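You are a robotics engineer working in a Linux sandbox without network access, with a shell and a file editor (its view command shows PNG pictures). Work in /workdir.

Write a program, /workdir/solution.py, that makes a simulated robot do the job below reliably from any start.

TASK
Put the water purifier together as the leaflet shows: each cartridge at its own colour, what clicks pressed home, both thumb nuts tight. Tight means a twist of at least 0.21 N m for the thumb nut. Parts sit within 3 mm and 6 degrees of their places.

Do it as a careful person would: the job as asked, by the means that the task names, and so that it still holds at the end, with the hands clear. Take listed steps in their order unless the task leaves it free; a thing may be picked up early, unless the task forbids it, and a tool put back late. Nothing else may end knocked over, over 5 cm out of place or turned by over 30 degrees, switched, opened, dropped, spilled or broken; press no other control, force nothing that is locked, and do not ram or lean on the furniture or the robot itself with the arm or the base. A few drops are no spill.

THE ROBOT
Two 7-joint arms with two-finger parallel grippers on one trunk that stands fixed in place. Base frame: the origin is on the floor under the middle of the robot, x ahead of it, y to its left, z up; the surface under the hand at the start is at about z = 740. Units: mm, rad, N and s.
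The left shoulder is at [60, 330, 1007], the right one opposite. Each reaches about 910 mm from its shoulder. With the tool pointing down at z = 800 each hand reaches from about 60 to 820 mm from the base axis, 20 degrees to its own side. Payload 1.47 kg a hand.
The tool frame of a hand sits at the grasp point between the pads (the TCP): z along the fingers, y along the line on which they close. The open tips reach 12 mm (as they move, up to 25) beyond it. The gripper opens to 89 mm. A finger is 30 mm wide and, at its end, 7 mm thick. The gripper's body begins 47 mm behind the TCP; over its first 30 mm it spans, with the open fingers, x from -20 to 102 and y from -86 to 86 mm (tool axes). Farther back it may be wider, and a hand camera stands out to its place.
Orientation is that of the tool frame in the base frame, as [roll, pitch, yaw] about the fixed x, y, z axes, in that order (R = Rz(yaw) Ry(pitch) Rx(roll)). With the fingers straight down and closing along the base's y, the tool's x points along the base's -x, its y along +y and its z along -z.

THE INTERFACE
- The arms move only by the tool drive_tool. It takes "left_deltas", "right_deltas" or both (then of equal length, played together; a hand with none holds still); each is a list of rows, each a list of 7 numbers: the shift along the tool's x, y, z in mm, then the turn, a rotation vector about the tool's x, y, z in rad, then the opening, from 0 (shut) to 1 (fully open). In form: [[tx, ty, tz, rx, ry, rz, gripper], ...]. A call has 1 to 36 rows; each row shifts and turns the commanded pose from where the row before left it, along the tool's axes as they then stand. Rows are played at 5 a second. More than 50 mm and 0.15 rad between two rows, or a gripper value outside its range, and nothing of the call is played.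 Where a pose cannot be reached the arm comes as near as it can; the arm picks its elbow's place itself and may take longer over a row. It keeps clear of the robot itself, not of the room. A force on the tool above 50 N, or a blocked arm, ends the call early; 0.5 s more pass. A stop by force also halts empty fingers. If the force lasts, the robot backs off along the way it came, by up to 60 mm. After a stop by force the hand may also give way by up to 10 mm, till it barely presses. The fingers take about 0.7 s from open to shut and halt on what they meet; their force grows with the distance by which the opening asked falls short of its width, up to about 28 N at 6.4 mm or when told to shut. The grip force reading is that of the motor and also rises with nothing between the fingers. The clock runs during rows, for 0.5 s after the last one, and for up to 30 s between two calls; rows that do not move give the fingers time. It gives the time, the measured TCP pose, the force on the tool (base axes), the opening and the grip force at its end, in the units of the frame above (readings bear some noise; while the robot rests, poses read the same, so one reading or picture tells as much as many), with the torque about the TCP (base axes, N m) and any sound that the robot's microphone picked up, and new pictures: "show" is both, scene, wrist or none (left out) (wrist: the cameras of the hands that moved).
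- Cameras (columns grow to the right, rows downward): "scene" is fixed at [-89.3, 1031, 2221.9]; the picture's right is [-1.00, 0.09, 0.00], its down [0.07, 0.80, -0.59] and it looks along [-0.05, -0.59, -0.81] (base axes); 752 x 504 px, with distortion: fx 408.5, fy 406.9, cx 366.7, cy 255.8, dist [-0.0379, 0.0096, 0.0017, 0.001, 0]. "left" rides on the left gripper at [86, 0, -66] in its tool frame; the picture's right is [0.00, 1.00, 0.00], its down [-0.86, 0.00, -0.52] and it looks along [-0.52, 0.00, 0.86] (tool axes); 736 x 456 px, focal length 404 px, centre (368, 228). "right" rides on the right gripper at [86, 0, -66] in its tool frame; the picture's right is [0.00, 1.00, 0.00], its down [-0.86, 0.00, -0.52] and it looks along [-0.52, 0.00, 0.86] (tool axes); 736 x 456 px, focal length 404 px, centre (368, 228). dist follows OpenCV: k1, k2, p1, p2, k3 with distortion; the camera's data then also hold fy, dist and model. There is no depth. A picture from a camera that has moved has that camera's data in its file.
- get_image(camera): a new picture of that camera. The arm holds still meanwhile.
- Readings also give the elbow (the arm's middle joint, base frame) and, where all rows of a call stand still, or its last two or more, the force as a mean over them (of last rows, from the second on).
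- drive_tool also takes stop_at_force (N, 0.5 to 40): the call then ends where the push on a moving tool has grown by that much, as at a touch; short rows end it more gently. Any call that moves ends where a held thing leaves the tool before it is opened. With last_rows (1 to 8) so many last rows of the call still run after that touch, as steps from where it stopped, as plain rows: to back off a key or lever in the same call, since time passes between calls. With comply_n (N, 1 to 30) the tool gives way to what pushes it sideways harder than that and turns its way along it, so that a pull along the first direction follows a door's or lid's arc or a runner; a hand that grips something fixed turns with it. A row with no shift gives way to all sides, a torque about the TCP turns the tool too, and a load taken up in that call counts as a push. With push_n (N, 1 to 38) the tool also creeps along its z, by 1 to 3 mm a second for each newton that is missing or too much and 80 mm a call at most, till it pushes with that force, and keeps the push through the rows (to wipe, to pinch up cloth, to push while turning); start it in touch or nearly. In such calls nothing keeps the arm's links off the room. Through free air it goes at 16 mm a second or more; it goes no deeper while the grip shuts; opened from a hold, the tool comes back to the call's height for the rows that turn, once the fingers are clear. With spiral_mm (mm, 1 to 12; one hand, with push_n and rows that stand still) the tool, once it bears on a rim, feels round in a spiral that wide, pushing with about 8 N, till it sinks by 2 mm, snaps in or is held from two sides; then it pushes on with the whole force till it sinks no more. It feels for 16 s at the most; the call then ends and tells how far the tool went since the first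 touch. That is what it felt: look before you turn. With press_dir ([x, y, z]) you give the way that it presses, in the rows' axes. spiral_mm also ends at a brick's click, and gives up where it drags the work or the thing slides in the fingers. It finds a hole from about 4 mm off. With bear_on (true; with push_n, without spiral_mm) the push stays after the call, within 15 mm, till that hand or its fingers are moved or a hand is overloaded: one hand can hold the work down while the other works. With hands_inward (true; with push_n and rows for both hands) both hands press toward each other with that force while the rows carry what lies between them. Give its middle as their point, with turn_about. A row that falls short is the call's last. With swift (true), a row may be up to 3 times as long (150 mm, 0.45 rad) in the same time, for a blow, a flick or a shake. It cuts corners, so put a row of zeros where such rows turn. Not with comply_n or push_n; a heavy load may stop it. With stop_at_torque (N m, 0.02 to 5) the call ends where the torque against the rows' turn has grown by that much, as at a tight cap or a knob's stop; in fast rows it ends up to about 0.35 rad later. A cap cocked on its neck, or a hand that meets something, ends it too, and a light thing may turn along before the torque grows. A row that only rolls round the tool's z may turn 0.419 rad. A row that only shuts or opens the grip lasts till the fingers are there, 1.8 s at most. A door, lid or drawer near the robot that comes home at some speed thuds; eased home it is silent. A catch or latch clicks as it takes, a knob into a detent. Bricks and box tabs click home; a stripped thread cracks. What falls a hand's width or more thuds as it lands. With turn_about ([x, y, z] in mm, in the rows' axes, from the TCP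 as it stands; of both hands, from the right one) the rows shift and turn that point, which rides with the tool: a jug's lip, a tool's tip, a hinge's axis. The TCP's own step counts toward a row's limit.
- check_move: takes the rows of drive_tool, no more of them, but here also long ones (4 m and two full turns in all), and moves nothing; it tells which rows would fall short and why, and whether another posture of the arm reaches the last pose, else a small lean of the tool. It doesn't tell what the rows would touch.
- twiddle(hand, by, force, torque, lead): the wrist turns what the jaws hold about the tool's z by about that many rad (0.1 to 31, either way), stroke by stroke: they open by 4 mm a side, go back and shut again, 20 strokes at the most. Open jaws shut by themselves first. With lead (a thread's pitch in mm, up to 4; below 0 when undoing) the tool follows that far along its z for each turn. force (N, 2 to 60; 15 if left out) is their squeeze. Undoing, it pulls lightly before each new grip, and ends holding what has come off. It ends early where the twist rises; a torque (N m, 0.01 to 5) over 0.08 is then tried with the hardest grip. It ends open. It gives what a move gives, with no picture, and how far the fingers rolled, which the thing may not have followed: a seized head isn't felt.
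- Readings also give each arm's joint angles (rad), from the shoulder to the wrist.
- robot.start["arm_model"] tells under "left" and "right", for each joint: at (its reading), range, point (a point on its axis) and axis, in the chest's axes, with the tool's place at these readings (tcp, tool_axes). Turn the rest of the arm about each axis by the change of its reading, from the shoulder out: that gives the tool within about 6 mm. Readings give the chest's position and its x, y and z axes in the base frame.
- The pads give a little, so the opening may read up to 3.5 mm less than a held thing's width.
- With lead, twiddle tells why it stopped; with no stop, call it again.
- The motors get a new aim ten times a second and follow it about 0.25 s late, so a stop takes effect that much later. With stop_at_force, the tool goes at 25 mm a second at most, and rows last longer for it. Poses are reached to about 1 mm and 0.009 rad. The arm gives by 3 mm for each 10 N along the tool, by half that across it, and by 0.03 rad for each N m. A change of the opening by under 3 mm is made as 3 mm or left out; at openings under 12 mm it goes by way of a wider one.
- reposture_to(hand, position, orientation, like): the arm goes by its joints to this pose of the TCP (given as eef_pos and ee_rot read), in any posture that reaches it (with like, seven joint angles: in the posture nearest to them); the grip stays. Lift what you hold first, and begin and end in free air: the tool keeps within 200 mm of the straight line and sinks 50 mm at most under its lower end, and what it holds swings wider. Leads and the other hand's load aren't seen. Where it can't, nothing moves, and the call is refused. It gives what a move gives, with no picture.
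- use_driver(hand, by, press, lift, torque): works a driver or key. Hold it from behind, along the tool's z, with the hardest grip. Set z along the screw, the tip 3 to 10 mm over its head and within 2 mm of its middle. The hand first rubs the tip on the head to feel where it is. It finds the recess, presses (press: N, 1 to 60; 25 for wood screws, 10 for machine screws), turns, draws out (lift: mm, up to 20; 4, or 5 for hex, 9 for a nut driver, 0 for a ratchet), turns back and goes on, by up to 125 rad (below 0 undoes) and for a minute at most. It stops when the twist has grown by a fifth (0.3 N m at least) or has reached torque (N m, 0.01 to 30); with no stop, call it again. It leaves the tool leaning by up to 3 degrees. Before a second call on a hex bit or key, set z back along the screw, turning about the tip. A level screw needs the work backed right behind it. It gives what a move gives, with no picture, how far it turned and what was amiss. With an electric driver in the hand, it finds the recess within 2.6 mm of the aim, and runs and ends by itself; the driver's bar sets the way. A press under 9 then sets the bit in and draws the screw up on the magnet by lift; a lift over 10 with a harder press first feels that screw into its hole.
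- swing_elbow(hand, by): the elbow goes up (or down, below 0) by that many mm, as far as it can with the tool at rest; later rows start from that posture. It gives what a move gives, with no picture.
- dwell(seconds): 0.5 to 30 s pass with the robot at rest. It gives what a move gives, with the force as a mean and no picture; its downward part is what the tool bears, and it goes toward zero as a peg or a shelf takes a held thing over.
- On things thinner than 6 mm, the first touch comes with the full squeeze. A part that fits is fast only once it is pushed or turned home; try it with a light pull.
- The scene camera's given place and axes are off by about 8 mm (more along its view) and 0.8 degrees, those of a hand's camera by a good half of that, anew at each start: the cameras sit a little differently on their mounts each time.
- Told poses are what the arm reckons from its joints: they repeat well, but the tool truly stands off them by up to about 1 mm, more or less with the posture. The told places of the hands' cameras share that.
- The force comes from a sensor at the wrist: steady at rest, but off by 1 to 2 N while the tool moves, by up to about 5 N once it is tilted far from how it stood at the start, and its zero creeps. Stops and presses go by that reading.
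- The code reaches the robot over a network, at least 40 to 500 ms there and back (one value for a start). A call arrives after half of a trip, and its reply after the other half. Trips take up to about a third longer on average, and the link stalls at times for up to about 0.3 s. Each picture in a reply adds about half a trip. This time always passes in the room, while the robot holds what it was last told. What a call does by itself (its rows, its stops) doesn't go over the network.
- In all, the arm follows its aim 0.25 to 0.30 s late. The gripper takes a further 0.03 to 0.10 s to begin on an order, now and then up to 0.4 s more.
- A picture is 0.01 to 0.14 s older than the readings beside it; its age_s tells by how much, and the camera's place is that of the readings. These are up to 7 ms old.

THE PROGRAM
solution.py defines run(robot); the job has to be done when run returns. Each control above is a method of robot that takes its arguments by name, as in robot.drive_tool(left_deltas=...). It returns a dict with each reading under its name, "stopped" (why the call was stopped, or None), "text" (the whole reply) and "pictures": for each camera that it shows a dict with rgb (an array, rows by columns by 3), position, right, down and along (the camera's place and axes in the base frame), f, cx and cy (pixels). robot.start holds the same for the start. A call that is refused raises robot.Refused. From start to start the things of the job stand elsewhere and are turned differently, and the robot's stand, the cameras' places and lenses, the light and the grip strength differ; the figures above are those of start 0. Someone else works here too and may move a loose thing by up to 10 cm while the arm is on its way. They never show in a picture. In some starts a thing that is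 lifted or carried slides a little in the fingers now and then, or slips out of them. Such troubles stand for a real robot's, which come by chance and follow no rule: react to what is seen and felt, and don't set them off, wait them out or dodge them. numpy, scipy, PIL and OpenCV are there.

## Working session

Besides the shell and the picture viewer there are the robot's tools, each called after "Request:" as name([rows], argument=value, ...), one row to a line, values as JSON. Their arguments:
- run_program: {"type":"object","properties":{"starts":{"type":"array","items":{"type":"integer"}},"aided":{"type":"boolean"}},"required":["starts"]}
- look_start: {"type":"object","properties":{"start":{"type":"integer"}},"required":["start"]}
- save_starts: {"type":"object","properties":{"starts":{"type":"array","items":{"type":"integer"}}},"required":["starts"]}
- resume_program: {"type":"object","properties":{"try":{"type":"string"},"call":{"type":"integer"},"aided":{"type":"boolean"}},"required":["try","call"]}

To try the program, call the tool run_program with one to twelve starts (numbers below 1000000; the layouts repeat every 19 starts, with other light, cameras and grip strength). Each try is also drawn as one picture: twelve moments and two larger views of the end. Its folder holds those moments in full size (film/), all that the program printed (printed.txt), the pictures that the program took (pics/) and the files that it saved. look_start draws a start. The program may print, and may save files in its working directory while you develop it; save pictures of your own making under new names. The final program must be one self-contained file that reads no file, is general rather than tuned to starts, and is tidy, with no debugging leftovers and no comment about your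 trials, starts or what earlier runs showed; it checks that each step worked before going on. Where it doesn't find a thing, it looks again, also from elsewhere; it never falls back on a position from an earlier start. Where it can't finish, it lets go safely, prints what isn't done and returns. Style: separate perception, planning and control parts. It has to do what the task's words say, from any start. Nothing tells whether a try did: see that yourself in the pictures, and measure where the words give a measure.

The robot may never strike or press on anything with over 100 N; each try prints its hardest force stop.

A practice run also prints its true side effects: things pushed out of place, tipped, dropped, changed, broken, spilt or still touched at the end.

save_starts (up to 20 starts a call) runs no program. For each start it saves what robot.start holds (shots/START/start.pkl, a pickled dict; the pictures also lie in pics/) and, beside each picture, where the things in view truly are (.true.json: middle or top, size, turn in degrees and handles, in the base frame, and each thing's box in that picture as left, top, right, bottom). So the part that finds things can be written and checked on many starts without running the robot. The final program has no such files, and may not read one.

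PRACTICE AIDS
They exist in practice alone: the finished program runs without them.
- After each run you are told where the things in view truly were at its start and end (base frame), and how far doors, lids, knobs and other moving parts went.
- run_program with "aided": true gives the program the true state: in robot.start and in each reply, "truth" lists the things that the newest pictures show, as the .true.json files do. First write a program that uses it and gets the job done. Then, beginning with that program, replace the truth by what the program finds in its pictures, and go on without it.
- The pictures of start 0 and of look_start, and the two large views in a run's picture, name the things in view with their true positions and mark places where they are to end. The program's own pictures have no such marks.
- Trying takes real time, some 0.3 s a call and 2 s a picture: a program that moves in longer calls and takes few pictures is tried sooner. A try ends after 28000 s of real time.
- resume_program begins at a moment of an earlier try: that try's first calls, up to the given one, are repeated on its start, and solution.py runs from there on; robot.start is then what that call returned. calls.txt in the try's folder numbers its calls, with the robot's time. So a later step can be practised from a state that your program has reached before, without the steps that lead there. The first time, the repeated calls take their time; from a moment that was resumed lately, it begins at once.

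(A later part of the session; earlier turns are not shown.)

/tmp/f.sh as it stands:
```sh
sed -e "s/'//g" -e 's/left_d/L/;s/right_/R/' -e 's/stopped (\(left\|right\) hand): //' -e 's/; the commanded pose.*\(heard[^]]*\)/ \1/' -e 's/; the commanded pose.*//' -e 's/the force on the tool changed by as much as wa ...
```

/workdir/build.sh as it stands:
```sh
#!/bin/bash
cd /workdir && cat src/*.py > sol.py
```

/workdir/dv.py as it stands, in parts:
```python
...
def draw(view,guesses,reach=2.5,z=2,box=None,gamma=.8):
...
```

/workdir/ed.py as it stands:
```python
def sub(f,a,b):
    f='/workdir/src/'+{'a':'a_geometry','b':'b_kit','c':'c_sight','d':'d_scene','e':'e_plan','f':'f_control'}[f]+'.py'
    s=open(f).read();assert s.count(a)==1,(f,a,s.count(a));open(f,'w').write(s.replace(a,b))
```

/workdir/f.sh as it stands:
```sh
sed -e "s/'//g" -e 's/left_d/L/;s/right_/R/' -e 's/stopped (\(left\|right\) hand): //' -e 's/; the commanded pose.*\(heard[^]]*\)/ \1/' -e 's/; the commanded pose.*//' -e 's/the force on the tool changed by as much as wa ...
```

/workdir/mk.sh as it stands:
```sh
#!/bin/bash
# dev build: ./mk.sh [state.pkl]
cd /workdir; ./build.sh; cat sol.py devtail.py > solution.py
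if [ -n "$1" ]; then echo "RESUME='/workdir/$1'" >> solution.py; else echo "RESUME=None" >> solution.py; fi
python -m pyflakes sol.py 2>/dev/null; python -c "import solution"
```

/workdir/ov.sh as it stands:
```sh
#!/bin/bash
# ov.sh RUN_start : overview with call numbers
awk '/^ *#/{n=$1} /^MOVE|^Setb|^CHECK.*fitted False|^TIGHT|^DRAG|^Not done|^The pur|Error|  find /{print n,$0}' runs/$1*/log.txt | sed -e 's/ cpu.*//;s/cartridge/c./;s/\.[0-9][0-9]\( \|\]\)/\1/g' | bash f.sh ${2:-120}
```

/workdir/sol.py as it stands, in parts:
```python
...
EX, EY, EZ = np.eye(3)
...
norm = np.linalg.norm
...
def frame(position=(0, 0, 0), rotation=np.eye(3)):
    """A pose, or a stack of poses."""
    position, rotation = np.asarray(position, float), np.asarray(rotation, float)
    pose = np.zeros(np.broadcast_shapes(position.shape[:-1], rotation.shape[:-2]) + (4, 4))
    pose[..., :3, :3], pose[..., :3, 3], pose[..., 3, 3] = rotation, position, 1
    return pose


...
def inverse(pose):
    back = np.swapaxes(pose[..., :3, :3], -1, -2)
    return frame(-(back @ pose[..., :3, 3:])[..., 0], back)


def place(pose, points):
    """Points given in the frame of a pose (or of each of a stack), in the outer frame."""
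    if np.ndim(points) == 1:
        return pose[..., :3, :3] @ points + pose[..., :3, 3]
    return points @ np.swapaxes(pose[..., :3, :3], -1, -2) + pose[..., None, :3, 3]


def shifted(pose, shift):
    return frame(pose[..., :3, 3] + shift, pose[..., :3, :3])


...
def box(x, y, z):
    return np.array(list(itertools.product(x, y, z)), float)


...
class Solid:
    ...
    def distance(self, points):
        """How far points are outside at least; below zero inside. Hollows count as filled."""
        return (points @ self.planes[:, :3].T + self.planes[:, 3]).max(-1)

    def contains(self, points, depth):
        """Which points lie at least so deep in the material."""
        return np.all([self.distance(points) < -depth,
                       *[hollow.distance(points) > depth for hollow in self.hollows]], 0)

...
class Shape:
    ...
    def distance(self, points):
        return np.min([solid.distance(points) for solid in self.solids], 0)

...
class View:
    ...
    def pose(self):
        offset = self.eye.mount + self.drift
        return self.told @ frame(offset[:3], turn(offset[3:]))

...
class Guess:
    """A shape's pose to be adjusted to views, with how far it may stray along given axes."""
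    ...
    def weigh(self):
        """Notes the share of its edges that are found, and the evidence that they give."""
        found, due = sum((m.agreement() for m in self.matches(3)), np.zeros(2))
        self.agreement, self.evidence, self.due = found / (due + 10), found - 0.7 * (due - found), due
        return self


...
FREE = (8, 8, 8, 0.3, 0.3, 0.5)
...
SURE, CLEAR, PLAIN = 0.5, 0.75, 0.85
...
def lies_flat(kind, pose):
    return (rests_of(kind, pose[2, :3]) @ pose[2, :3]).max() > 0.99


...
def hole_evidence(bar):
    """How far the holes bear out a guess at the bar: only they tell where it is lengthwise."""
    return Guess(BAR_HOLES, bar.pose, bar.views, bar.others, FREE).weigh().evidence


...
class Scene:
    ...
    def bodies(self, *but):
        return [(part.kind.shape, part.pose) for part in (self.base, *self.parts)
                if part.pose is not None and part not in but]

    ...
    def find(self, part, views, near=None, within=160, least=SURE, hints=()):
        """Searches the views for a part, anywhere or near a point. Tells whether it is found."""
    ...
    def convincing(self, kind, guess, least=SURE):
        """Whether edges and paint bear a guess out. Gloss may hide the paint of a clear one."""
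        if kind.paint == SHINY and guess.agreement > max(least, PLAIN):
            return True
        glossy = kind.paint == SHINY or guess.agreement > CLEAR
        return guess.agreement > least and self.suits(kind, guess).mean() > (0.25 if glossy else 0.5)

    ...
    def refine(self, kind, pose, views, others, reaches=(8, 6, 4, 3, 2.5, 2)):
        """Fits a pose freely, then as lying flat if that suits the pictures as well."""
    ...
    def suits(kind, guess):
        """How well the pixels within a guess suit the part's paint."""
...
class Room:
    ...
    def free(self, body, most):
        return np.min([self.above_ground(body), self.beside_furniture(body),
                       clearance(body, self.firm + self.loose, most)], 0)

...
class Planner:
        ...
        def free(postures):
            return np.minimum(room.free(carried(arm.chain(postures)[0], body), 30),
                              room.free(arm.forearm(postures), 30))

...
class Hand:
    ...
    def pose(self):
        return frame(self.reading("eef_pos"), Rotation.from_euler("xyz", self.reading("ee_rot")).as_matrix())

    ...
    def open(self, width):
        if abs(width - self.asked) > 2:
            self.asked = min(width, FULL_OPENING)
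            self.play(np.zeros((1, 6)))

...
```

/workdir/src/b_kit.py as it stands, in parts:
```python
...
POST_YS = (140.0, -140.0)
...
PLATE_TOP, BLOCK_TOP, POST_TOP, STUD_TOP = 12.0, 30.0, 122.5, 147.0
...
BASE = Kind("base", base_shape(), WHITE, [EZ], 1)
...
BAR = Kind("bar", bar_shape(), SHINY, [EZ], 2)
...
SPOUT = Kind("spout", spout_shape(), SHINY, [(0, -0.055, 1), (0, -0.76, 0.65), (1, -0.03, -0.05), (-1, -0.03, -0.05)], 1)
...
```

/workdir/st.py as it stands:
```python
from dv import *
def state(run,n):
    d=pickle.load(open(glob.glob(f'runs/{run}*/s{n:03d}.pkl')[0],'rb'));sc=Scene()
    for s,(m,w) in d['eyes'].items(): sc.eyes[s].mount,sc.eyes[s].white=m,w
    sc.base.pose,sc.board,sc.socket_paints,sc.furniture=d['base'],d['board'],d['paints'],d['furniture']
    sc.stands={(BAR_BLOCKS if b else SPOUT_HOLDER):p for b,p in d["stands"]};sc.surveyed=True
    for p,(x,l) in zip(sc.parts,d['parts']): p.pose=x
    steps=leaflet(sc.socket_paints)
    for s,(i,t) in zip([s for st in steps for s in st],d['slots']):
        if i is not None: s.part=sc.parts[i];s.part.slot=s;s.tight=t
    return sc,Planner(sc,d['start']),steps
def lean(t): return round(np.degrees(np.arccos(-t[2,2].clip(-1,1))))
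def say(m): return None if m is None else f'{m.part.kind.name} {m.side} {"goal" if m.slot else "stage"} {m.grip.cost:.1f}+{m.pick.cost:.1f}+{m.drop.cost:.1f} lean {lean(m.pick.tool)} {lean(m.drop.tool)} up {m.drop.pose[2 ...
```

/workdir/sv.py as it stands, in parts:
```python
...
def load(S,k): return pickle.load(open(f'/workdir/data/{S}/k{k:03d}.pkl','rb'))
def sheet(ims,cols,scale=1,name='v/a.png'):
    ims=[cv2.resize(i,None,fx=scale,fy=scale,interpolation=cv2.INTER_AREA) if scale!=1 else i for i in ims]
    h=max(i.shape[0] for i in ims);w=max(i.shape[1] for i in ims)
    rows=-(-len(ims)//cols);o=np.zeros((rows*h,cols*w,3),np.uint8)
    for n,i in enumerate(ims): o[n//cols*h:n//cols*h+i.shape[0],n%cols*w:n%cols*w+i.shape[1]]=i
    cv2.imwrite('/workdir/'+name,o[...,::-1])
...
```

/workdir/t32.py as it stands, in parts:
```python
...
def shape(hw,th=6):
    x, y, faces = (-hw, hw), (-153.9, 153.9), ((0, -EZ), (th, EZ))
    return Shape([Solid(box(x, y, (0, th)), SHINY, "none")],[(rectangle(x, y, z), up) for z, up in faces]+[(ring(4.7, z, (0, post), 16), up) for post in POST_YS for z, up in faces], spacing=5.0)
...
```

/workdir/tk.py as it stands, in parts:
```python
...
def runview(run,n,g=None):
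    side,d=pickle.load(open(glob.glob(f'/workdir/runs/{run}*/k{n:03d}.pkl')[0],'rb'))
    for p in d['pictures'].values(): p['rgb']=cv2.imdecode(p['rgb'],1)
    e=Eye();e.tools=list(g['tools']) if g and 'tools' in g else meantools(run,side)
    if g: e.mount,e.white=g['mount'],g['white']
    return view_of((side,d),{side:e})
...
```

```bash
cd /workdir && cat > e2.py <<'E'
from ed import sub
sub('b','x, y, faces = (-13.1, 13.1),','x, y, faces = (-12.93, 12.93),')
sub('b','''    pushed in with `force`. Some slots guide their part in, some click, some have a thread."""

    def __init__(self, kind, position, lead, force, guides=False, clicks=False, thread=0.0):
        self.kind, self.home, self.lead, self.force = kind, frame(position), lead, force
        self.guides, self.clicks, self.thread = guides, clicks, thread
''','''    pushed in with `force`. Some slots guide their part in, some click, some have a thread.
    A part that is seen within `leeway` mm of home can be nowhere else."""

    def __init__(self, kind, position, lead, force, guides=False, clicks=False, thread=0.0, leeway=2.5):
        self.kind, self.home, self.lead, self.force = kind, frame(position), lead, force
        self.guides, self.clicks, self.thread, self.leeway = guides, clicks, thread, leeway
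''')
sub('b','STUD_TOP - POST_TOP, 6)]','STUD_TOP - POST_TOP, 6, leeway=7)]')
sub('b','STUD_TOP - 128, 4, thread=7)','STUD_TOP - 128, 4, thread=7, leeway=4)')
sub('f','(4 if clicked or slot.thread else 2.5)','slot.leeway + 1.5 * clicked')
sub('f','> slot.lead - 4\n','> min(slot.lead - 4, 15)\n')
sub('d','''        belied = part.kind is BAR and hole_evidence(guess) < -5
''','''        belied = part.kind is BAR and not self.on_studs(guess.pose) and hole_evidence(guess) < -5
''')
sub('d','''            if kind is BAR and (len(guess.views) < 2 or hole_evidence(guess) < 20):
                continue
            lone = len(guess.views) < 2 <= len(views)
            if lone and not lies_flat(kind, guess.pose):
                continue
''','''            lone, flat = len(guess.views) < 2 <= len(views), lies_flat(kind, guess.pose)
            if kind is BAR and not self.on_studs(guess.pose):
                if len(guess.views) < 2 or hole_evidence(guess) < 20 or not (flat or guess.agreement > PLAIN):
                    continue
            if lone and not flat:
                continue
''')
sub('d','''    def possible(self, kind, pose, others):''','''    def on_studs(self, pose):
        """Whether the bar, at a pose, has the studs in its holes."""
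        holes = place(inverse(self.base.pose) @ pose, box([0], POST_YS, [3]))
        return (norm(abs(holes) - (0, POST_YS[0], POST_TOP + 3), axis=1) < 6).all()

    def possible(self, kind, pose, others):''')
sub('d','''        if guess.agreement < 0.22 or kind in (SPOUT, BASE):''','''        if guess.agreement < 0.22 or kind in (SPOUT, BASE) or (kind is BAR and self.on_studs(guess.pose)):''')
sub('d','''        return free if possible and free.agreement > flat.agreement + (0 if far else 0.06) else flat
''','''        margin = 0 if far else 0.2 if kind is BAR else 0.06
        return free if possible and free.agreement > flat.agreement + margin else flat
''')
E
python e2.py && ./build.sh && cat > t33.py <<'E'
from tk import *
from st import state
# t33.py RUN state part_index n n n : offline find
run=sys.argv[1];sc,pl,steps=state(run,int(sys.argv[2]));part=sc.parts[int(sys.argv[3])]
d=pickle.load(open(glob.glob(f'runs/{run}*/s{int(sys.argv[2]):03d}.pkl')[0],'rb'));part.last_pose=d['parts'][int(sys.argv[3])][1]
V=[]
for n in sys.argv[4:]:
    side=pickle.load(open(glob.glob(f'/workdir/runs/{run}*/k{int(n):03d}.pkl')[0],'rb'))[0]
    V.append(runview(run,int(n),dict(mount=sc.eyes[side].mount,white=sc.eyes[side].white)))
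slots=[s for st in steps for s in st if s.kind is part.kind and s.part is None]
for hints in ([sc.base.pose@shifted(s.home,s.thread*EZ) for s in slots],[]):
    lp=part.last_pose;t=time.time()
    r=sc.find(part,V,np.array([*place(lp,part.kind.shape.centre)[:2],760]),220,CLEAR,hints)
    print(r,part.pose is not None and (part.centre,part.pose[2,:3],round(part.agreement,2)),round(time.time()-t,1));part.pose=None;part.last_pose=lp
E
ls runs/030_start47*/s2*; export OMP_NUM_THREADS=1; python t33.py 030_start47 203 5 206 210; python t33.py 030_start47 214 5 217 219;python t33.py 030_start47 214 5 221 223 225 228 231; python t33.py 030_start47 235 5 238 241;  python t33.py 030_start47 235 5 238 241 244
```

```text
runs/030_start47/s200.pkl
runs/030_start47/s203.pkl
runs/030_start47/s210.pkl
runs/030_start47/s214.pkl
runs/030_start47/s231.pkl
runs/030_start47/s235.pkl
runs/030_start47/s244.pkl
runs/030_start47/s281.pkl
runs/030_start47/s294.pkl
False False 8.5
False False 6.9
False False 3.7
False False 3.4
True (array([642.9 ,  15.3 , 879.77]), array([-0., -0.,  1.]), np.float64(0.9)) 0.5
False False 10.0
False False 6.8
False False 9.9
True (array([676.5 ,  13.06, 760.51]), array([-0.,  0.,  1.]), np.float64(0.83)) 3.3
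False False 11.2
```

```bash
cd /workdir && cat > t34.py <<'E'
from tk import *
from st import state
run=sys.argv[1];sc,pl,steps=state(run,int(sys.argv[2]));part=sc.parts[5];part.pose=None
V=[]
for n in sys.argv[3:]:
    side=pickle.load(open(glob.glob(f'/workdir/runs/{run}*/k{int(n):03d}.pkl')[0],'rb'))[0]
    V.append(runview(run,int(n),dict(mount=sc.eyes[side].mount,white=sc.eyes[side].white)))
home=sc.base.pose@steps[2][0].home;ims=[]
for v in V:
    G=Guess(BAR.shape,home,[v],sc.bodies(part),FREE).weigh();print(round(G.agreement,2),round(G.due),sc.suits(BAR,G).mean().round(2))
    ims.append(cv2.resize(draw(v,[G]),None,fx=.5,fy=.5,interpolation=cv2.INTER_AREA))
g=sc.refine(BAR,home,V[:2],sc.bodies(part));print(g.agreement,g.centre,g.pose[2,:3],sc.on_studs(g.pose),sc.convincing(BAR,g,CLEAR),sc.possible(BAR,g.pose,sc.bodies(part)))
sheet(ims,2)
E
OMP_NUM_THREADS=1 python t34.py 030_start47 235 238 241 244 206
```

```text
0.61 1310 0.89
0.59 839 0.44
0.83 845 0.92
0.71 1259 0.91
0.6093141160697623 [645.51  15.49 871.54] [ 0. -0.  1.] True False True
```

View /workdir/v/a.png

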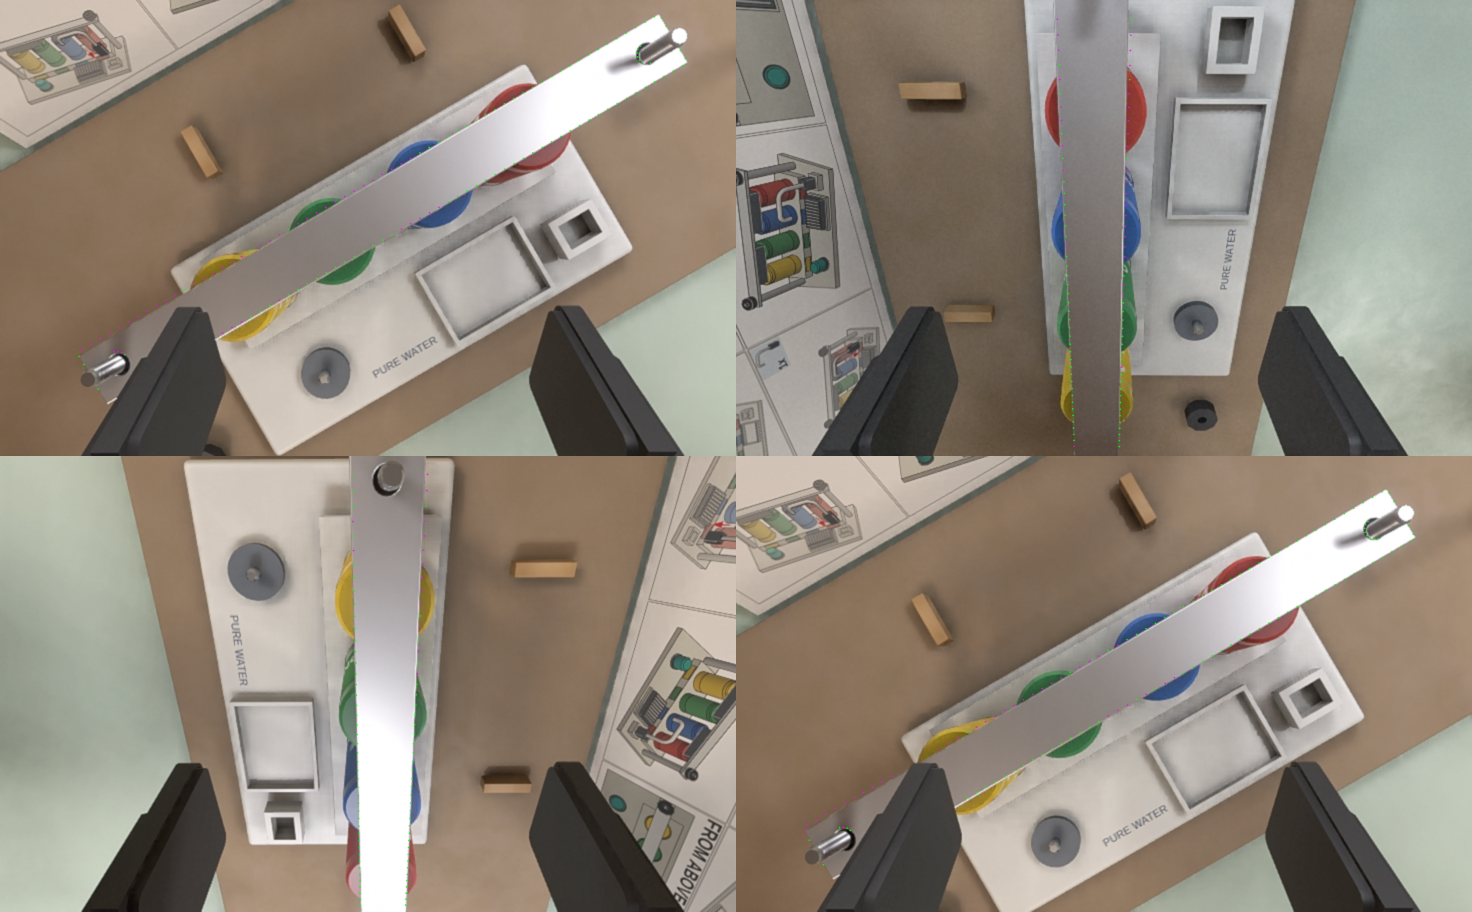

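```bash
cd /workdir && cat > e2.py <<'E'
from ed import sub
sub('d','''            if kind is BAR and not self.on_studs(guess.pose):
                if len(guess.views) < 2 or hole_evidence(guess) < 20 or not (flat or guess.agreement > PLAIN):
                    continue
            if lone and not flat:
                continue
''','''            if kind is BAR and self.on_studs(guess.pose) and self.convincing(kind, guess):
                best = guess
                break
            if kind is BAR and (len(guess.views) < 2 or hole_evidence(guess) < 20):
                continue
            if not flat and (lone or (kind is BAR and guess.agreement < PLAIN)):
                continue
''')
sub('d','''                within |= np.any([s.contains(place(inverse(at), probes), 1.5) for s in shape.solids], 0)
''','''                stars = place(inverse(at), probes)[:, None] + 1.5 * STAR
                within |= np.any([solid.contains(stars) for solid in shape.solids], 0).all(1)
''')
sub('a','''    def contains(self, points, depth):
        """Which points lie at least so deep in the material."""
        return np.all([self.distance(points) < -depth,
                       *[hollow.distance(points) > depth for hollow in self.hollows]], 0)
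''','''    def contains(self, points):
        return np.all([self.distance(points) < 0, *[h.distance(points) > 0 for h in self.hollows]], 0)
''')
sub('a','''EX, EY, EZ = np.eye(3)
''','''EX, EY, EZ = np.eye(3)
STAR = np.array([EX, EY, EZ, -EX, -EY, -EZ])
''')
sub('d','seeds[:, None] + 4 * np.r_[np.eye(3), -np.eye(3)])','seeds[:, None] + 4 * STAR)')
sub('d','nudges = 2 * np.r_[np.eye(6)[:3], -np.eye(6)[:3]]','nudges = np.c_[2 * STAR, 0 * STAR]')
E
python e2.py && ./build.sh && grep -n "contains" sol.py; export OMP_NUM_THREADS=1; python t33.py 030_start47 203 5 206 210; python t33.py 030_start47 214 5 217 219;python t33.py 030_start47 214 5 221 223 225 228 231; python t33.py 030_start47 235 5 238 241;  python t33.py 030_start47 235 5 238 241 244
```

```text
143:    def contains(self, points):
995:                within |= np.any([solid.contains(stars) for solid in shape.solids], 0).all(1)
True (array([645.31,  13.75, 873.13]), array([-0.,  0.,  1.]), np.float64(0.62)) 0.1
True (array([645.32,  13.66, 873.14]), array([ 0., -0.,  1.]), np.float64(0.61)) 0.1
False False 3.7
False False 3.5
True (array([642.9 ,  15.3 , 879.77]), array([-0., -0.,  1.]), np.float64(0.9)) 0.5
False False 10.1
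True (array([645.51,  15.49, 871.54]), array([ 0., -0.,  1.]), np.float64(0.61)) 0.1
True (array([645.24,  11.81, 876.06]), array([ 0., -0.,  1.]), np.float64(0.71)) 0.6
True (array([645.91,  14.12, 873.3 ]), array([ 0., -0.,  1.]), np.float64(0.71)) 0.1
True (array([645.91,  14.09, 873.31]), array([ 0., -0.,  1.]), np.float64(0.71)) 0.1
```

```bash
cd /workdir && export OMP_NUM_THREADS=1; (timeout 560 python t3.py 19 20 21 22 23 24 25 26 27 28 > o1.txt 2>&1 &  timeout 560 python t3.py 29 30 31 32 33 34 35 36 37 > o2.txt 2>&1; wait); cat o1.txt o2.txt | cut -c1-170 | head -70
```

```text
19 True [9.23 0.14]  t 22.1
20 True [9.5  0.85]  t 12.4
21 True [10.06  0.03]  t 33.3
22 True [9.59 0.78] 
   grid err [-0.07  0.25 -3.41] tilt 11/11 agree 0.81 t 12.8
23 True [9.59 0.01]  t 13.2
24 True [9.34 0.49]  t 9.9
25 True [9.87 0.34]  t 11.3
26 True [9.95 0.64]  t 10.0
27 True [9.76 1.38]  t 10.8
28 True [9.06 0.67]  t 17.1
29 True [9.35 0.6 ]  t 10.8
30 True [ 9.17 -0.04]  t 9.0
31 True [9.02 0.95]  t 19.1
32 True [9.82 0.24]  t 25.2
33 True [10.91  0.75] 
   grid err [ 3.54 -2.92  0.34] tilt 8/8 agree 0.81 t 12.9
34 True [10.06  0.76]  t 14.9
35 True [9.59 0.71]  t 12.5
36 True [ 9.3  -0.04]  t 12.6
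37 True [8.96 0.73]  t 41.5
```

```bash
cd /workdir && ./mk.sh && cp sol.py bak/sol_031.py
```

```text
(no output)
```

Request:
run_program(starts=[51,52,53,54,55,56,57,58])

```text
start 51: the program ran to its end; ended at 816 s after 396 calls; force stops 0; side effects: none; picture: runs/031_start51/film.png
truly, at the start (base frame, mm): clamp bar middle [755.0, 115.0, 764.0], turned -90.0 degrees; drip grid middle [415.0, -66.0, 750.0], turned -77.0 degrees; sediment cartridge middle [697.0, 489.0, 772.0], turned -82.0 degrees; carbon cartridge middle [595.0, 377.0, 772.0], turned 54.0 degrees; membrane cartridge middle [606.0, 483.0, 772.0], turned 41.0 degrees; mineral cartridge middle [676.0, 339.0, 772.0], turned 129.0 degrees; link piece middle [752.0, -158.0, 759.0], turned -146.0 degrees; link piece middle [670.0, -125.0, 759.0], turned -90.0 degrees; thumb nut middle [530.0, 350.0, 756.0], turned -90.0 degrees; thumb nut middle [525.0, 441.0, 756.0], turned 24.0 degrees; spout middle [605.0, -200.0, 801.0], turned -90.0 degrees; flow knob middle [728.0, -279.0, 760.0], turned 74.0 degrees; purifier base middle [609.0, 115.0, 823.0], turned -90.0 degrees; brown purifier board middle [655.0, 115.0, 751.0], turned -90.0 degrees
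truly, at the end (base frame, mm): clamp bar middle [646.0, 115.0, 874.0], turned 90.0 degrees; drip grid middle [567.0, 71.0, 771.0], turned 90.0 degrees; sediment cartridge middle [646.0, 205.0, 812.0], turned 61.0 degrees; carbon cartridge middle [646.0, 145.0, 811.0], turned -85.0 degrees; membrane cartridge middle [646.0, 85.0, 812.0], turned -162.0 degrees; mineral cartridge middle [646.0, 25.0, 811.0], turned -38.0 degrees; link piece middle [646.0, 175.0, 861.0], turned -90.0 degrees; link piece middle [646.0, 55.0, 861.0], turned 90.0 degrees; thumb nut middle [646.0, 255.0, 885.0], turned -6.0 degrees; thumb nut middle [646.0, -25.0, 885.0], turned -54.0 degrees; spout middle [566.0, 27.0, 814.0], turned -90.0 degrees; flow knob middle [566.0, 205.0, 778.0], turned -177.0 degrees
truly, parts that move: rice bin lever slides from 0 (shut) to 40 (open) mm: -0 at the start, -0 to -0 on the way, -0 at the end; hall end sliding door slides from 660 (shut) to 0 (open) mm: 0 at the start, 0 to 0 on the way, 0 at the end
The purifier is put together. cpu 44

start 52: the program ran to its end; ended at 1029 s after 503 calls; force stops 0; side effects: none; picture: runs/031_start52/film.png
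truly, at the start (base frame, mm): clamp bar middle [805.0, 15.0, 764.0], turned -90.0 degrees; drip grid middle [511.0, -182.0, 756.0], turned -47.0 degrees; sediment cartridge middle [735.0, 402.0, 772.0], turned 62.0 degrees; carbon cartridge middle [618.0, 307.0, 772.0], turned 30.0 degrees; membrane cartridge middle [627.0, 399.0, 772.0], turned -84.0 degrees; mineral cartridge middle [755.0, 232.0, 772.0], turned -1.0 degrees; link piece middle [746.0, -270.0, 759.0], turned 149.0 degrees; link piece middle [844.0, -282.0, 759.0], turned 111.0 degrees; thumb nut middle [484.0, 275.0, 747.0], turned 157.0 degrees; thumb nut middle [558.0, 403.0, 756.0], turned 166.0 degrees; spout middle [655.0, -300.0, 800.0], turned -90.0 degrees; flow knob middle [768.0, -388.0, 760.0], turned 68.0 degrees; purifier base middle [659.0, 15.0, 823.0], turned -90.0 degrees; brown purifier board middle [705.0, 15.0, 751.0], turned -90.0 degrees
truly, at the end (base frame, mm): clamp bar middle [696.0, 15.0, 874.0], turned -90.0 degrees; drip grid middle [615.0, -31.0, 771.0], turned 90.0 degrees; sediment cartridge middle [695.0, 104.0, 812.0], turned 10.0 degrees; carbon cartridge middle [695.0, 44.0, 811.0], turned 25.0 degrees; membrane cartridge middle [695.0, -16.0, 812.0], turned -97.0 degrees; mineral cartridge middle [695.0, -76.0, 812.0], turned 97.0 degrees; link piece middle [695.0, -46.0, 861.0], turned -90.0 degrees; link piece middle [695.0, 74.0, 861.0], turned -90.0 degrees; thumb nut middle [695.0, 154.0, 885.0], turned -43.0 degrees; thumb nut middle [695.0, -126.0, 885.0], turned -47.0 degrees; spout middle [615.0, -73.0, 814.0], turned -90.0 degrees; flow knob middle [615.0, 104.0, 778.0], turned 102.0 degrees
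truly, parts that move: rice bin lever slides from 0 (shut) to 40 (open) mm: -0 at the start, -0 to -0 on the way, -0 at the end; hall end sliding door slides from 660 (shut) to 0 (open) mm: 0 at the start, 0 to 0 on the way, 0 at the end
Setback: the blue cartridge is not in the hand as it should be
DRAG yellow cartridge left cost -0.8 lean 0 from [737.4  402.95 772.4 
Setback: no way to take the bar
Setback: a finger met something on its way to the thumb nut
The purifier is put together. cpu 65

start 53: the program ran to its end; ended at 877 s after 437 calls; force stops 0; side effects: none; picture: runs/031_start53/film.png
truly, at the start (base frame, mm): clamp bar middle [805.0, 115.0, 764.0], turned -90.0 degrees; drip grid middle [499.0, -90.0, 755.0], turned 170.0 degrees; sediment cartridge middle [709.0, 445.0, 772.0], turned 72.0 degrees; carbon cartridge middle [650.0, 347.0, 772.0], turned 23.0 degrees; membrane cartridge middle [592.0, 484.0, 772.0], turned -97.0 degrees; mineral cartridge middle [745.0, 350.0, 799.0], turned -90.0 degrees; link piece middle [737.0, -182.0, 759.0], turned -118.0 degrees; link piece middle [859.0, -191.0, 759.0], turned -52.0 degrees; thumb nut middle [547.0, 360.0, 756.0], turned -10.0 degrees; thumb nut middle [492.0, 396.0, 747.0], turned 114.0 degrees; spout middle [655.0, -200.0, 801.0], turned -90.0 degrees; flow knob middle [738.0, -281.0, 760.0], turned 101.0 degrees; blue shorts middle [669.0, 642.0, 777.0], its own corners (two of the hem, then the upper outer ends) [[659.0, 596.0, 745.0], [789.0, 605.0, 745.0], [787.0, 710.0, 750.0], [639.0, 735.0, 746.0]], the middle of its top edge [745.0, 662.0, 745.0], 18% lying open; washing basket middle [690.0, 648.0, 780.0], turned 0.0 degrees
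truly, at the end (base frame, mm): clamp bar middle [697.0, 114.0, 874.0], turned -90.0 degrees; drip grid middle [616.0, 71.0, 771.0], turned -90.0 degrees; sediment cartridge middle [696.0, 205.0, 812.0], turned -6.0 degrees; carbon cartridge middle [696.0, 145.0, 811.0], turned -108.0 degrees; membrane cartridge middle [696.0, 85.0, 812.0], turned -60.0 degrees; mineral cartridge middle [696.0, 25.0, 812.0], turned -54.0 degrees; link piece middle [696.0, 55.0, 861.0], turned -91.0 degrees; link piece middle [696.0, 175.0, 861.0], turned -90.0 degrees; thumb nut middle [696.0, 255.0, 885.0], turned 72.0 degrees; thumb nut middle [696.0, -25.0, 885.0], turned -147.0 degrees; spout middle [616.0, 27.0, 814.0], turned -90.0 degrees; flow knob middle [616.0, 205.0, 778.0], turned 96.0 degrees
truly, parts that move: hall end sliding door slides from 660 (shut) to 0 (open) mm: 0 at the start, 0 to 0 on the way, 0 at the end
Setback: the knob is not in the hand as it should be
The purifier is put together. cpu 66

start 54: the program ran to its end; ended at 819 s after 412 calls; force stops 0; side effects: none; picture: runs/031_start54/film.png
truly, at the start (base frame, mm): clamp bar middle [755.0, 15.0, 764.0], turned -90.0 degrees; drip grid middle [535.0, -297.0, 759.0], turned 147.0 degrees; sediment cartridge middle [691.0, 365.0, 772.0], turned -10.0 degrees; carbon cartridge middle [605.0, 250.0, 799.0], turned -90.0 degrees; membrane cartridge middle [630.0, 371.0, 772.0], turned -36.0 degrees; mineral cartridge middle [668.0, 222.0, 772.0], turned -67.0 degrees; link piece middle [766.0, -252.0, 759.0], turned -168.0 degrees; link piece middle [670.0, -225.0, 759.0], turned -90.0 degrees; thumb nut middle [394.0, 207.0, 747.0], turned 5.0 degrees; thumb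 nut middle [423.0, 262.0, 747.0], turned -100.0 degrees; spout middle [605.0, -300.0, 801.0], turned -90.0 degrees; flow knob middle [802.0, -332.0, 760.0], turned -14.0 degrees; blue shorts middle [620.0, 541.0, 777.0], its own corners (two of the hem, then the upper outer ends) [[609.0, 496.0, 745.0], [739.0, 505.0, 745.0], [738.0, 609.0, 750.0], [590.0, 635.0, 746.0]], the middle of its top edge [695.0, 562.0, 745.0], 18% lying open; purifier base middle [609.0, 15.0, 823.0], turned -90.0 degrees; washing basket middle [640.0, 548.0, 780.0], turned 0.0 degrees; rice bin lever middle [675.0, 765.0, 836.0], slid to -0.0 (shut 0.0, open 40.0)
truly, at the end (base frame, mm): clamp bar middle [647.0, 16.0, 874.0], turned -90.0 degrees; drip grid middle [567.0, -31.0, 771.0], turned 90.0 degrees; sediment cartridge middle [646.0, 105.0, 812.0], turned 10.0 degrees; carbon cartridge middle [646.0, 45.0, 811.0], turned -115.0 degrees; membrane cartridge middle [646.0, -16.0, 812.0], turned -59.0 degrees; mineral cartridge middle [646.0, -75.0, 812.0], turned 104.0 degrees; link piece middle [646.0, -45.0, 861.0], turned -90.0 degrees; link piece middle [646.0, 75.0, 861.0], turned -90.0 degrees; thumb nut middle [646.0, -125.0, 885.0], turned -120.0 degrees; thumb nut middle [646.0, 155.0, 885.0], turned -74.0 degrees; spout middle [566.0, -73.0, 814.0], turned -90.0 degrees; flow knob middle [566.0, 105.0, 778.0], turned 44.0 degrees
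truly, parts that move: rice bin lever slides from 0 (shut) to 40 (open) mm: -0 at the start, -0 to -0 on the way, -0 at the end
The purifier is put together. cpu 51

start 55: the program ran to its end; ended at 849 s after 395 calls; force stops 0; side effects: none; picture: runs/031_start55/film.png
truly, at the start (base frame, mm): clamp bar middle [755.0, -85.0, 764.0], turned -90.0 degrees; drip grid middle [466.0, -301.0, 757.0], turned 118.0 degrees; sediment cartridge middle [667.0, 260.0, 772.0], turned -141.0 degrees; carbon cartridge middle [573.0, 154.0, 772.0], turned 38.0 degrees; membrane cartridge middle [605.0, 235.0, 799.0], turned -90.0 degrees; mineral cartridge middle [655.0, 164.0, 772.0], turned -155.0 degrees; link piece middle [774.0, -321.0, 759.0], turned -62.0 degrees; link piece middle [767.0, -429.0, 759.0], turned 108.0 degrees; thumb nut middle [476.0, 202.0, 752.0], turned -171.0 degrees; thumb nut middle [529.0, 253.0, 756.0], turned 93.0 degrees; spout middle [605.0, -400.0, 800.0], turned -90.0 degrees; flow knob middle [680.0, -332.0, 760.0], turned -5.0 degrees; purifier base middle [608.0, -85.0, 823.0], turned -90.0 degrees; brown purifier board middle [655.0, -85.0, 751.0], turned -90.0 degrees
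truly, at the end (base frame, mm): clamp bar middle [647.0, -85.0, 874.0], turned -90.0 degrees; drip grid middle [567.0, -130.0, 771.0], turned -90.0 degrees; sediment cartridge middle [646.0, 5.0, 811.0], turned -28.0 degrees; carbon cartridge middle [646.0, -55.0, 811.0], turned 121.0 degrees; membrane cartridge middle [646.0, -116.0, 812.0], turned -31.0 degrees; mineral cartridge middle [646.0, -175.0, 812.0], turned -73.0 degrees; link piece middle [646.0, -145.0, 861.0], turned 90.0 degrees; link piece middle [646.0, -25.0, 861.0], turned -90.0 degrees; thumb nut middle [646.0, -225.0, 885.0], turned 86.0 degrees; thumb nut middle [646.0, 55.0, 885.0], turned -39.0 degrees; spout middle [566.0, -173.0, 814.0], turned -90.0 degrees; flow knob middle [566.0, 5.0, 778.0], turned 89.0 degrees
truly, parts that move: rice bin lever slides from 0 (shut) to 40 (open) mm: -0 at the start, -0 to -0 on the way, -0 at the end; hall end sliding door slides from 660 (shut) to 0 (open) mm: 0 at the start, 0 to 0 on the way, 0 at the end
The purifier is put together. cpu 44

start 56: the program ran to its end; ended at 793 s after 392 calls; force stops 0; side effects: none; picture: runs/031_start56/film.png
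truly, at the start (base frame, mm): clamp bar middle [755.0, 15.0, 764.0], turned -90.0 degrees; sediment cartridge middle [694.0, 359.0, 772.0], turned -101.0 degrees; carbon cartridge middle [605.0, 250.0, 799.0], turned -90.0 degrees; membrane cartridge middle [572.0, 364.0, 772.0], turned -79.0 degrees; mineral cartridge middle [687.0, 282.0, 772.0], turned 142.0 degrees; link piece middle [722.0, -391.0, 759.0], turned -174.0 degrees; link piece middle [683.0, -228.0, 759.0], turned 153.0 degrees; thumb nut middle [477.0, 298.0, 752.0], turned -170.0 degrees; thumb nut middle [491.0, 393.0, 756.0], turned -142.0 degrees; spout middle [605.0, -300.0, 801.0], turned -90.0 degrees; flow knob middle [762.0, -318.0, 760.0], turned -33.0 degrees; purifier base middle [609.0, 15.0, 823.0], turned -90.0 degrees; brown purifier board middle [655.0, 15.0, 751.0], turned -90.0 degrees
truly, at the end (base frame, mm): clamp bar middle [646.0, 15.0, 874.0], turned -90.0 degrees; drip grid middle [566.0, -30.0, 771.0], turned -90.0 degrees; sediment cartridge middle [646.0, 105.0, 811.0], turned -3.0 degrees; carbon cartridge middle [646.0, 45.0, 811.0], turned -52.0 degrees; membrane cartridge middle [646.0, -15.0, 811.0], turned 61.0 degrees; mineral cartridge middle [646.0, -75.0, 811.0], turned 155.0 degrees; link piece middle [646.0, 75.0, 861.0], turned -90.0 degrees; link piece middle [646.0, -45.0, 861.0], turned 90.0 degrees; thumb nut middle [646.0, 155.0, 885.0], turned -153.0 degrees; spout middle [566.0, -73.0, 814.0], turned -90.0 degrees; flow knob middle [566.0, 105.0, 778.0], turned -41.0 degrees
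truly, parts that move: rice bin lever slides from 0 (shut) to 40 (open) mm: -0 at the start, -0 to -0 on the way, -0 at the end; hall end sliding door slides from 660 (shut) to 0 (open) mm: 0 at the start, 0 to 0 on the way, 0 at the end
The purifier is put together. cpu 53

start 57: the program ran to its end; ended at 793 s after 389 calls; force stops 0; side effects: none; picture: runs/031_start57/film.png
truly, at the start (base frame, mm): clamp bar middle [755.0, -85.0, 764.0], turned -90.0 degrees; drip grid middle [452.0, -231.0, 756.0], turned 46.0 degrees; sediment cartridge middle [695.0, 235.0, 799.0], turned -90.0 degrees; carbon cartridge middle [604.0, 193.0, 772.0], turned 149.0 degrees; membrane cartridge middle [579.0, 293.0, 772.0], turned 129.0 degrees; mineral cartridge middle [681.0, 161.0, 772.0], turned 18.0 degrees; link piece middle [730.0, -325.0, 759.0], turned -90.0 degrees; link piece middle [738.0, -448.0, 759.0], turned -69.0 degrees; thumb nut middle [529.0, 214.0, 756.0], turned 177.0 degrees; thumb nut middle [505.0, 275.0, 756.0], turned -150.0 degrees; spout middle [605.0, -400.0, 801.0], turned -90.0 degrees; flow knob middle [808.0, -354.0, 760.0], turned -62.0 degrees; blue shorts middle [620.0, 441.0, 777.0], its own corners (two of the hem, then the upper outer ends) [[609.0, 396.0, 745.0], [739.0, 405.0, 745.0], [738.0, 509.0, 750.0], [589.0, 535.0, 746.0]], the middle of its top edge [695.0, 462.0, 745.0], 18% lying open; purifier base middle [608.0, -85.0, 823.0], turned -90.0 degrees; washing basket middle [640.0, 448.0, 780.0], turned 0.0 degrees; brown purifier board middle [655.0, -85.0, 751.0], turned -90.0 degrees
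truly, at the end (base frame, mm): clamp bar middle [647.0, -84.0, 874.0], turned -90.0 degrees; drip grid middle [567.0, -129.0, 771.0], turned -90.0 degrees; sediment cartridge middle [646.0, 5.0, 811.0], turned 141.0 degrees; carbon cartridge middle [646.0, -55.0, 811.0], turned -32.0 degrees; membrane cartridge middle [646.0, -115.0, 812.0], turned 138.0 degrees; mineral cartridge middle [646.0, -175.0, 812.0], turned 79.0 degrees; link piece middle [646.0, -25.0, 861.0], turned 90.0 degrees; link piece middle [646.0, -145.0, 861.0], turned -89.0 degrees; thumb nut middle [646.0, -225.0, 885.0], turned -118.0 degrees; thumb nut middle [646.0, 55.0, 885.0], turned 175.0 degrees; spout middle [566.0, -173.0, 814.0], turned -90.0 degrees; flow knob middle [566.0, 5.0, 778.0], turned -18.0 degrees
truly, parts that move: rice bin lever slides from 0 (shut) to 40 (open) mm: -0 at the start, -0 to -0 on the way, -0 at the end; hall end sliding door slides from 660 (shut) to 0 (open) mm: 0 at the start, 0 to 0 on the way, 0 at the end
The purifier is put together. cpu 56

start 58: the program ran to its end; ended at 820 s after 365 calls; force stops 0; side effects: none; picture: runs/031_start58/film.png
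truly, at the start (base frame, mm): clamp bar middle [755.0, -35.0, 764.0], turned -90.0 degrees; drip grid middle [442.0, -192.0, 750.0], turned 67.0 degrees; sediment cartridge middle [695.0, 285.0, 799.0], turned -90.0 degrees; carbon cartridge middle [620.0, 230.0, 772.0], turned 80.0 degrees; membrane cartridge middle [556.0, 334.0, 772.0], turned 31.0 degrees; mineral cartridge middle [695.0, 200.0, 799.0], turned -90.0 degrees; link piece middle [750.0, -307.0, 759.0], turned -173.0 degrees; link piece middle [670.0, -275.0, 759.0], turned -90.0 degrees; thumb nut middle [438.0, 132.0, 747.0], turned 175.0 degrees; thumb nut middle [348.0, 283.0, 747.0], turned -43.0 degrees; spout middle [605.0, -350.0, 800.0], turned -90.0 degrees; flow knob middle [709.0, -457.0, 756.0], turned 180.0 degrees; purifier base middle [608.0, -35.0, 823.0], turned -90.0 degrees; blue shorts middle [620.0, 491.0, 777.0], its own corners (two of the hem, then the upper outer ends) [[609.0, 446.0, 745.0], [739.0, 455.0, 745.0], [738.0, 559.0, 750.0], [590.0, 585.0, 746.0]], the middle of its top edge [695.0, 512.0, 745.0], 18% lying open; brown purifier board middle [655.0, -35.0, 751.0], turned -90.0 degrees
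truly, at the end (base frame, mm): clamp bar middle [647.0, -34.0, 874.0], turned -90.0 degrees; drip grid middle [567.0, -79.0, 771.0], turned -90.0 degrees; sediment cartridge middle [646.0, 55.0, 812.0], turned 64.0 degrees; carbon cartridge middle [646.0, -5.0, 811.0], turned 92.0 degrees; membrane cartridge middle [646.0, -65.0, 811.0], turned 112.0 degrees; mineral cartridge middle [646.0, -125.0, 811.0], turned -45.0 degrees; link piece middle [646.0, 25.0, 861.0], turned -90.0 degrees; link piece middle [646.0, -95.0, 861.0], turned -89.0 degrees; thumb nut middle [646.0, 105.0, 885.0], turned 178.0 degrees; thumb nut middle [646.0, -175.0, 885.0], turned 70.0 degrees; spout middle [566.0, -122.0, 814.0], turned -90.0 degrees; flow knob middle [566.0, 55.0, 778.0], turned -91.0 degrees
truly, parts that move: hall end sliding door slides from 660 (shut) to 0 (open) mm: 0 at the start, 0 to 0 on the way, 0 at the end
Setback: stopped in row 5 (right hand): the held thing left the tool; 
The purifier is put together. cpu 44
```

```bash
cd /workdir; for s in 52; do ./ov.sh 031_start$s 130 | grep -v "^#2[0-9] find"; echo; done; for s in 51 53 54 55 56 57 58; do ./ov.sh 031_start$s 130 | grep -v "^#2[0-9] find\|goal cost [0-2].[0-9]*+[0-2].[0-9]*+[0-2]\|goal cost [0-9.]*+[0-9.]*+[0-3]\|TIGHT True"; echo; done; ls runs/031_start56/film | tail -4
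```

```text
#26 MOVE green c. left stage cost 0+0.4+6.9 lean 32 58 from [617 306 772] to [440. -0. 740]
#44 MOVE green c. left goal cost 0+0+0.1 lean 10 10 from [439 0.4 793] to [694 43.8 761]
#65 MOVE red c. left stage cost 0+0.2+8 lean 10 10 from [754 231 772] to [490.4 0. 763]
#83 MOVE red c. left goal cost 0+1.2+2.8 lean 45 45 from [439 -2 763] to [694 -74 761]
#106 MOVE yellow c. left stage cost 4+12.6+8.9 lean 35 58 from [733 400 772] to [380. -40. 747]
#113 Setback: a finger met something on its way to the yellow c.
#114 MOVE blue c. left stage cost 4+15.4+8.9 lean 32 58 from [626 397 772] to [380. -40. 747]
#119 Setback: a finger met something on its way to the blue c.
#120 MOVE yellow c. left stage cost 4+15.8+8.9 lean 35 58 from [736 402 772] to [380. -40. 747]
#126 Setback: a finger met something on its way to the yellow c.
#127 MOVE blue c. left stage cost 4+15.4+8.9 lean 35 58 from [625 396 773] to [380. -40. 747]
#136 Setback: the blue c. is not in the hand as it should be
#148 find blue c. True [378 -40 790] up [-0. -0. 1.] agree 0.98
#148 MOVE blue c. right goal cost 0+0+0.1 lean 10 10 from [378 -40 790] to [697 -16 762]
#165 DRAG yellow c. left cost -0.8 lean 0 from [737.4 402 772.4 ] by [-22 -55 0. ]
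#181 find yellow c. True [730 386 772] up [ 1. 0 -0. ] agree 0.84
#181 MOVE yellow c. left stage cost 4+6.6+8.9 lean 35 58 from [730 386 772] to [380. -40. 747]
#199 MOVE yellow c. left goal cost 0+0+0 lean 1 0 from [380 -39.7 796] to [695 103 761]
#204 find yellow c. True [379 -39 790] up [-0. 0. 1.] agree 0.95
#204 MOVE yellow c. left goal cost 0+0+0 lean 0 0 from [379 -39 790] to [695 103 761]
#219 MOVE link right goal cost 0+0+0.4 lean 10 10 from [ 745 -271 759] to [693 -45 851]
#240 MOVE link right stage cost 3+0.3+4.8 lean 26 22 from [ 843 -283 759.1 ] to [380. -40. 740]
#256 MOVE link left goal cost 0+0+0.4 lean 10 10 from [380 -40.5 750] to [695 73 851]
#275 Setback: no way to take the bar
#280 find bar True [804 14.9 766.4 ] up [0. 0. 1.] agree 0.93
#280 MOVE bar left goal cost 3+8+7.5 lean 60 59 from [804 14.9 766.4 ] to [695 12.9 872]
#299 MOVE thumb nut left goal cost 0+0+0.6 lean 0 0 from [483 274 747] to [696.1 152 877]
#362 TIGHT True
#362 MOVE thumb nut left goal cost 0+0.4+2 lean 32 32 from [557 401.4 756] to [ 693 -126 878.4 ]
#369 Setback: a finger met something on its way to the thumb nut
#370 MOVE thumb nut left goal cost 0+0.4+2 lean 31 32 from [561 400 757] to [ 693 -126 878.4 ]
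#434 TIGHT True
#434 MOVE knob right goal cost 0+0+0.5 lean 10 10 from [ 767 -389 760.2 ] to [614 103 767]
#453 MOVE grid right goal cost 0+0+0.8 lean 7 0 from [ 511 -183 756] to [614 -31 761]
#470 MOVE spout right goal cost 0+0+0 lean 3 0 from [ 654 -301 801] to [ 615 -106 761]
#503 The purifier is put together.

#67 MOVE yellow c. left stage cost 2+2.5+5.6 lean 47 45 from [697.9 489.4 772] to [380. 100. 740]
#71 find yellow c. True [763 488. 772] up [1. 0. 0.] agree 0.91
#71 MOVE red c. left stage cost 2.7+3.1+6.9 lean 35 58 from [676 339 772] to [380. 100. 740]
#106 MOVE yellow c. left stage cost 2+9.9+6.9 lean 35 58 from [763 488. 772] to [340. 160. 740]
#396 The purifier is put together.

#63 MOVE yellow c. left stage cost 0.7+2.1+5.6 lean 45 45 from [709 444 772] to [440. 80. 740]
#100 MOVE blue c. left stage cost 2+1.9+6.9 lean 35 58 from [592 483 772] to [360. 80. 740]
#157 MOVE link right stage cost 3+1.1+5.1 lean 36 33 from [ 858 -190 759.6 ] to [360. 80. 740]
#275 find thumb nut False 
#280 find thumb nut True [487 448 748] up [-0. -0. 1.] agree 0.90
#362 MOVE knob right goal cost 0+0.1+4.1 lean 12 20 from [ 737 -281 760] to [614 206 768]
#374 Setback: the knob is not in the hand as it should be
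#387 find knob True [378. 39 751] up [0. 0. 1.] agree 0.96
#437 The purifier is put together.

#64 MOVE yellow c. left stage cost 2+2+5.6 lean 47 45 from [690 364.7 772] to [400. 20. 739]
#99 MOVE blue c. left stage cost 0+0+8 lean 10 10 from [629 370.8 772] to [450.4 20. 762]
#365 find spout False 
#379 find spout True [ 605.7 -299 799] up [-0 -0.1 1. ] agree 0.81
#412 The purifier is put together.

#64 MOVE red c. left stage cost 0.7+0.5+6.9 lean 32 58 from [654 163 772] to [400. 20. 740]
#102 MOVE yellow c. left stage cost 2+1.1+6.9 lean 35 58 from [666 260 772] to [380. -60. 740]
#395 The purifier is put together.

#66 MOVE red c. left stage cost 0.7+0.5+6.9 lean 32 58 from [687 282.5 771] to [400. 20. 739]
#102 MOVE yellow c. left stage cost 2+1.3+5.6 lean 47 45 from [694 359 771] to [400. 20. 739]
#266 find thumb nut True [476 298 752] up [0 0 0] agree 0.91
#392 The purifier is put together.

#63 MOVE red c. left stage cost 0+0+8 lean 0 0 from [680 160 772.4 ] to [430.4 -60. 763]
#102 MOVE green c. left stage cost 0+0.4+6.9 lean 32 58 from [604 192 772] to [380. -60. 740]
#389 The purifier is put together.

#150 Setback: stopped in row 5: the held thing left the tool
#158 find bar True [760 -35 763] up [-0. -0. 1.] agree 0.99
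#365 The purifier is put together.

08_398s.png
09_494s.png
10_679s.png
11_793s.png
```

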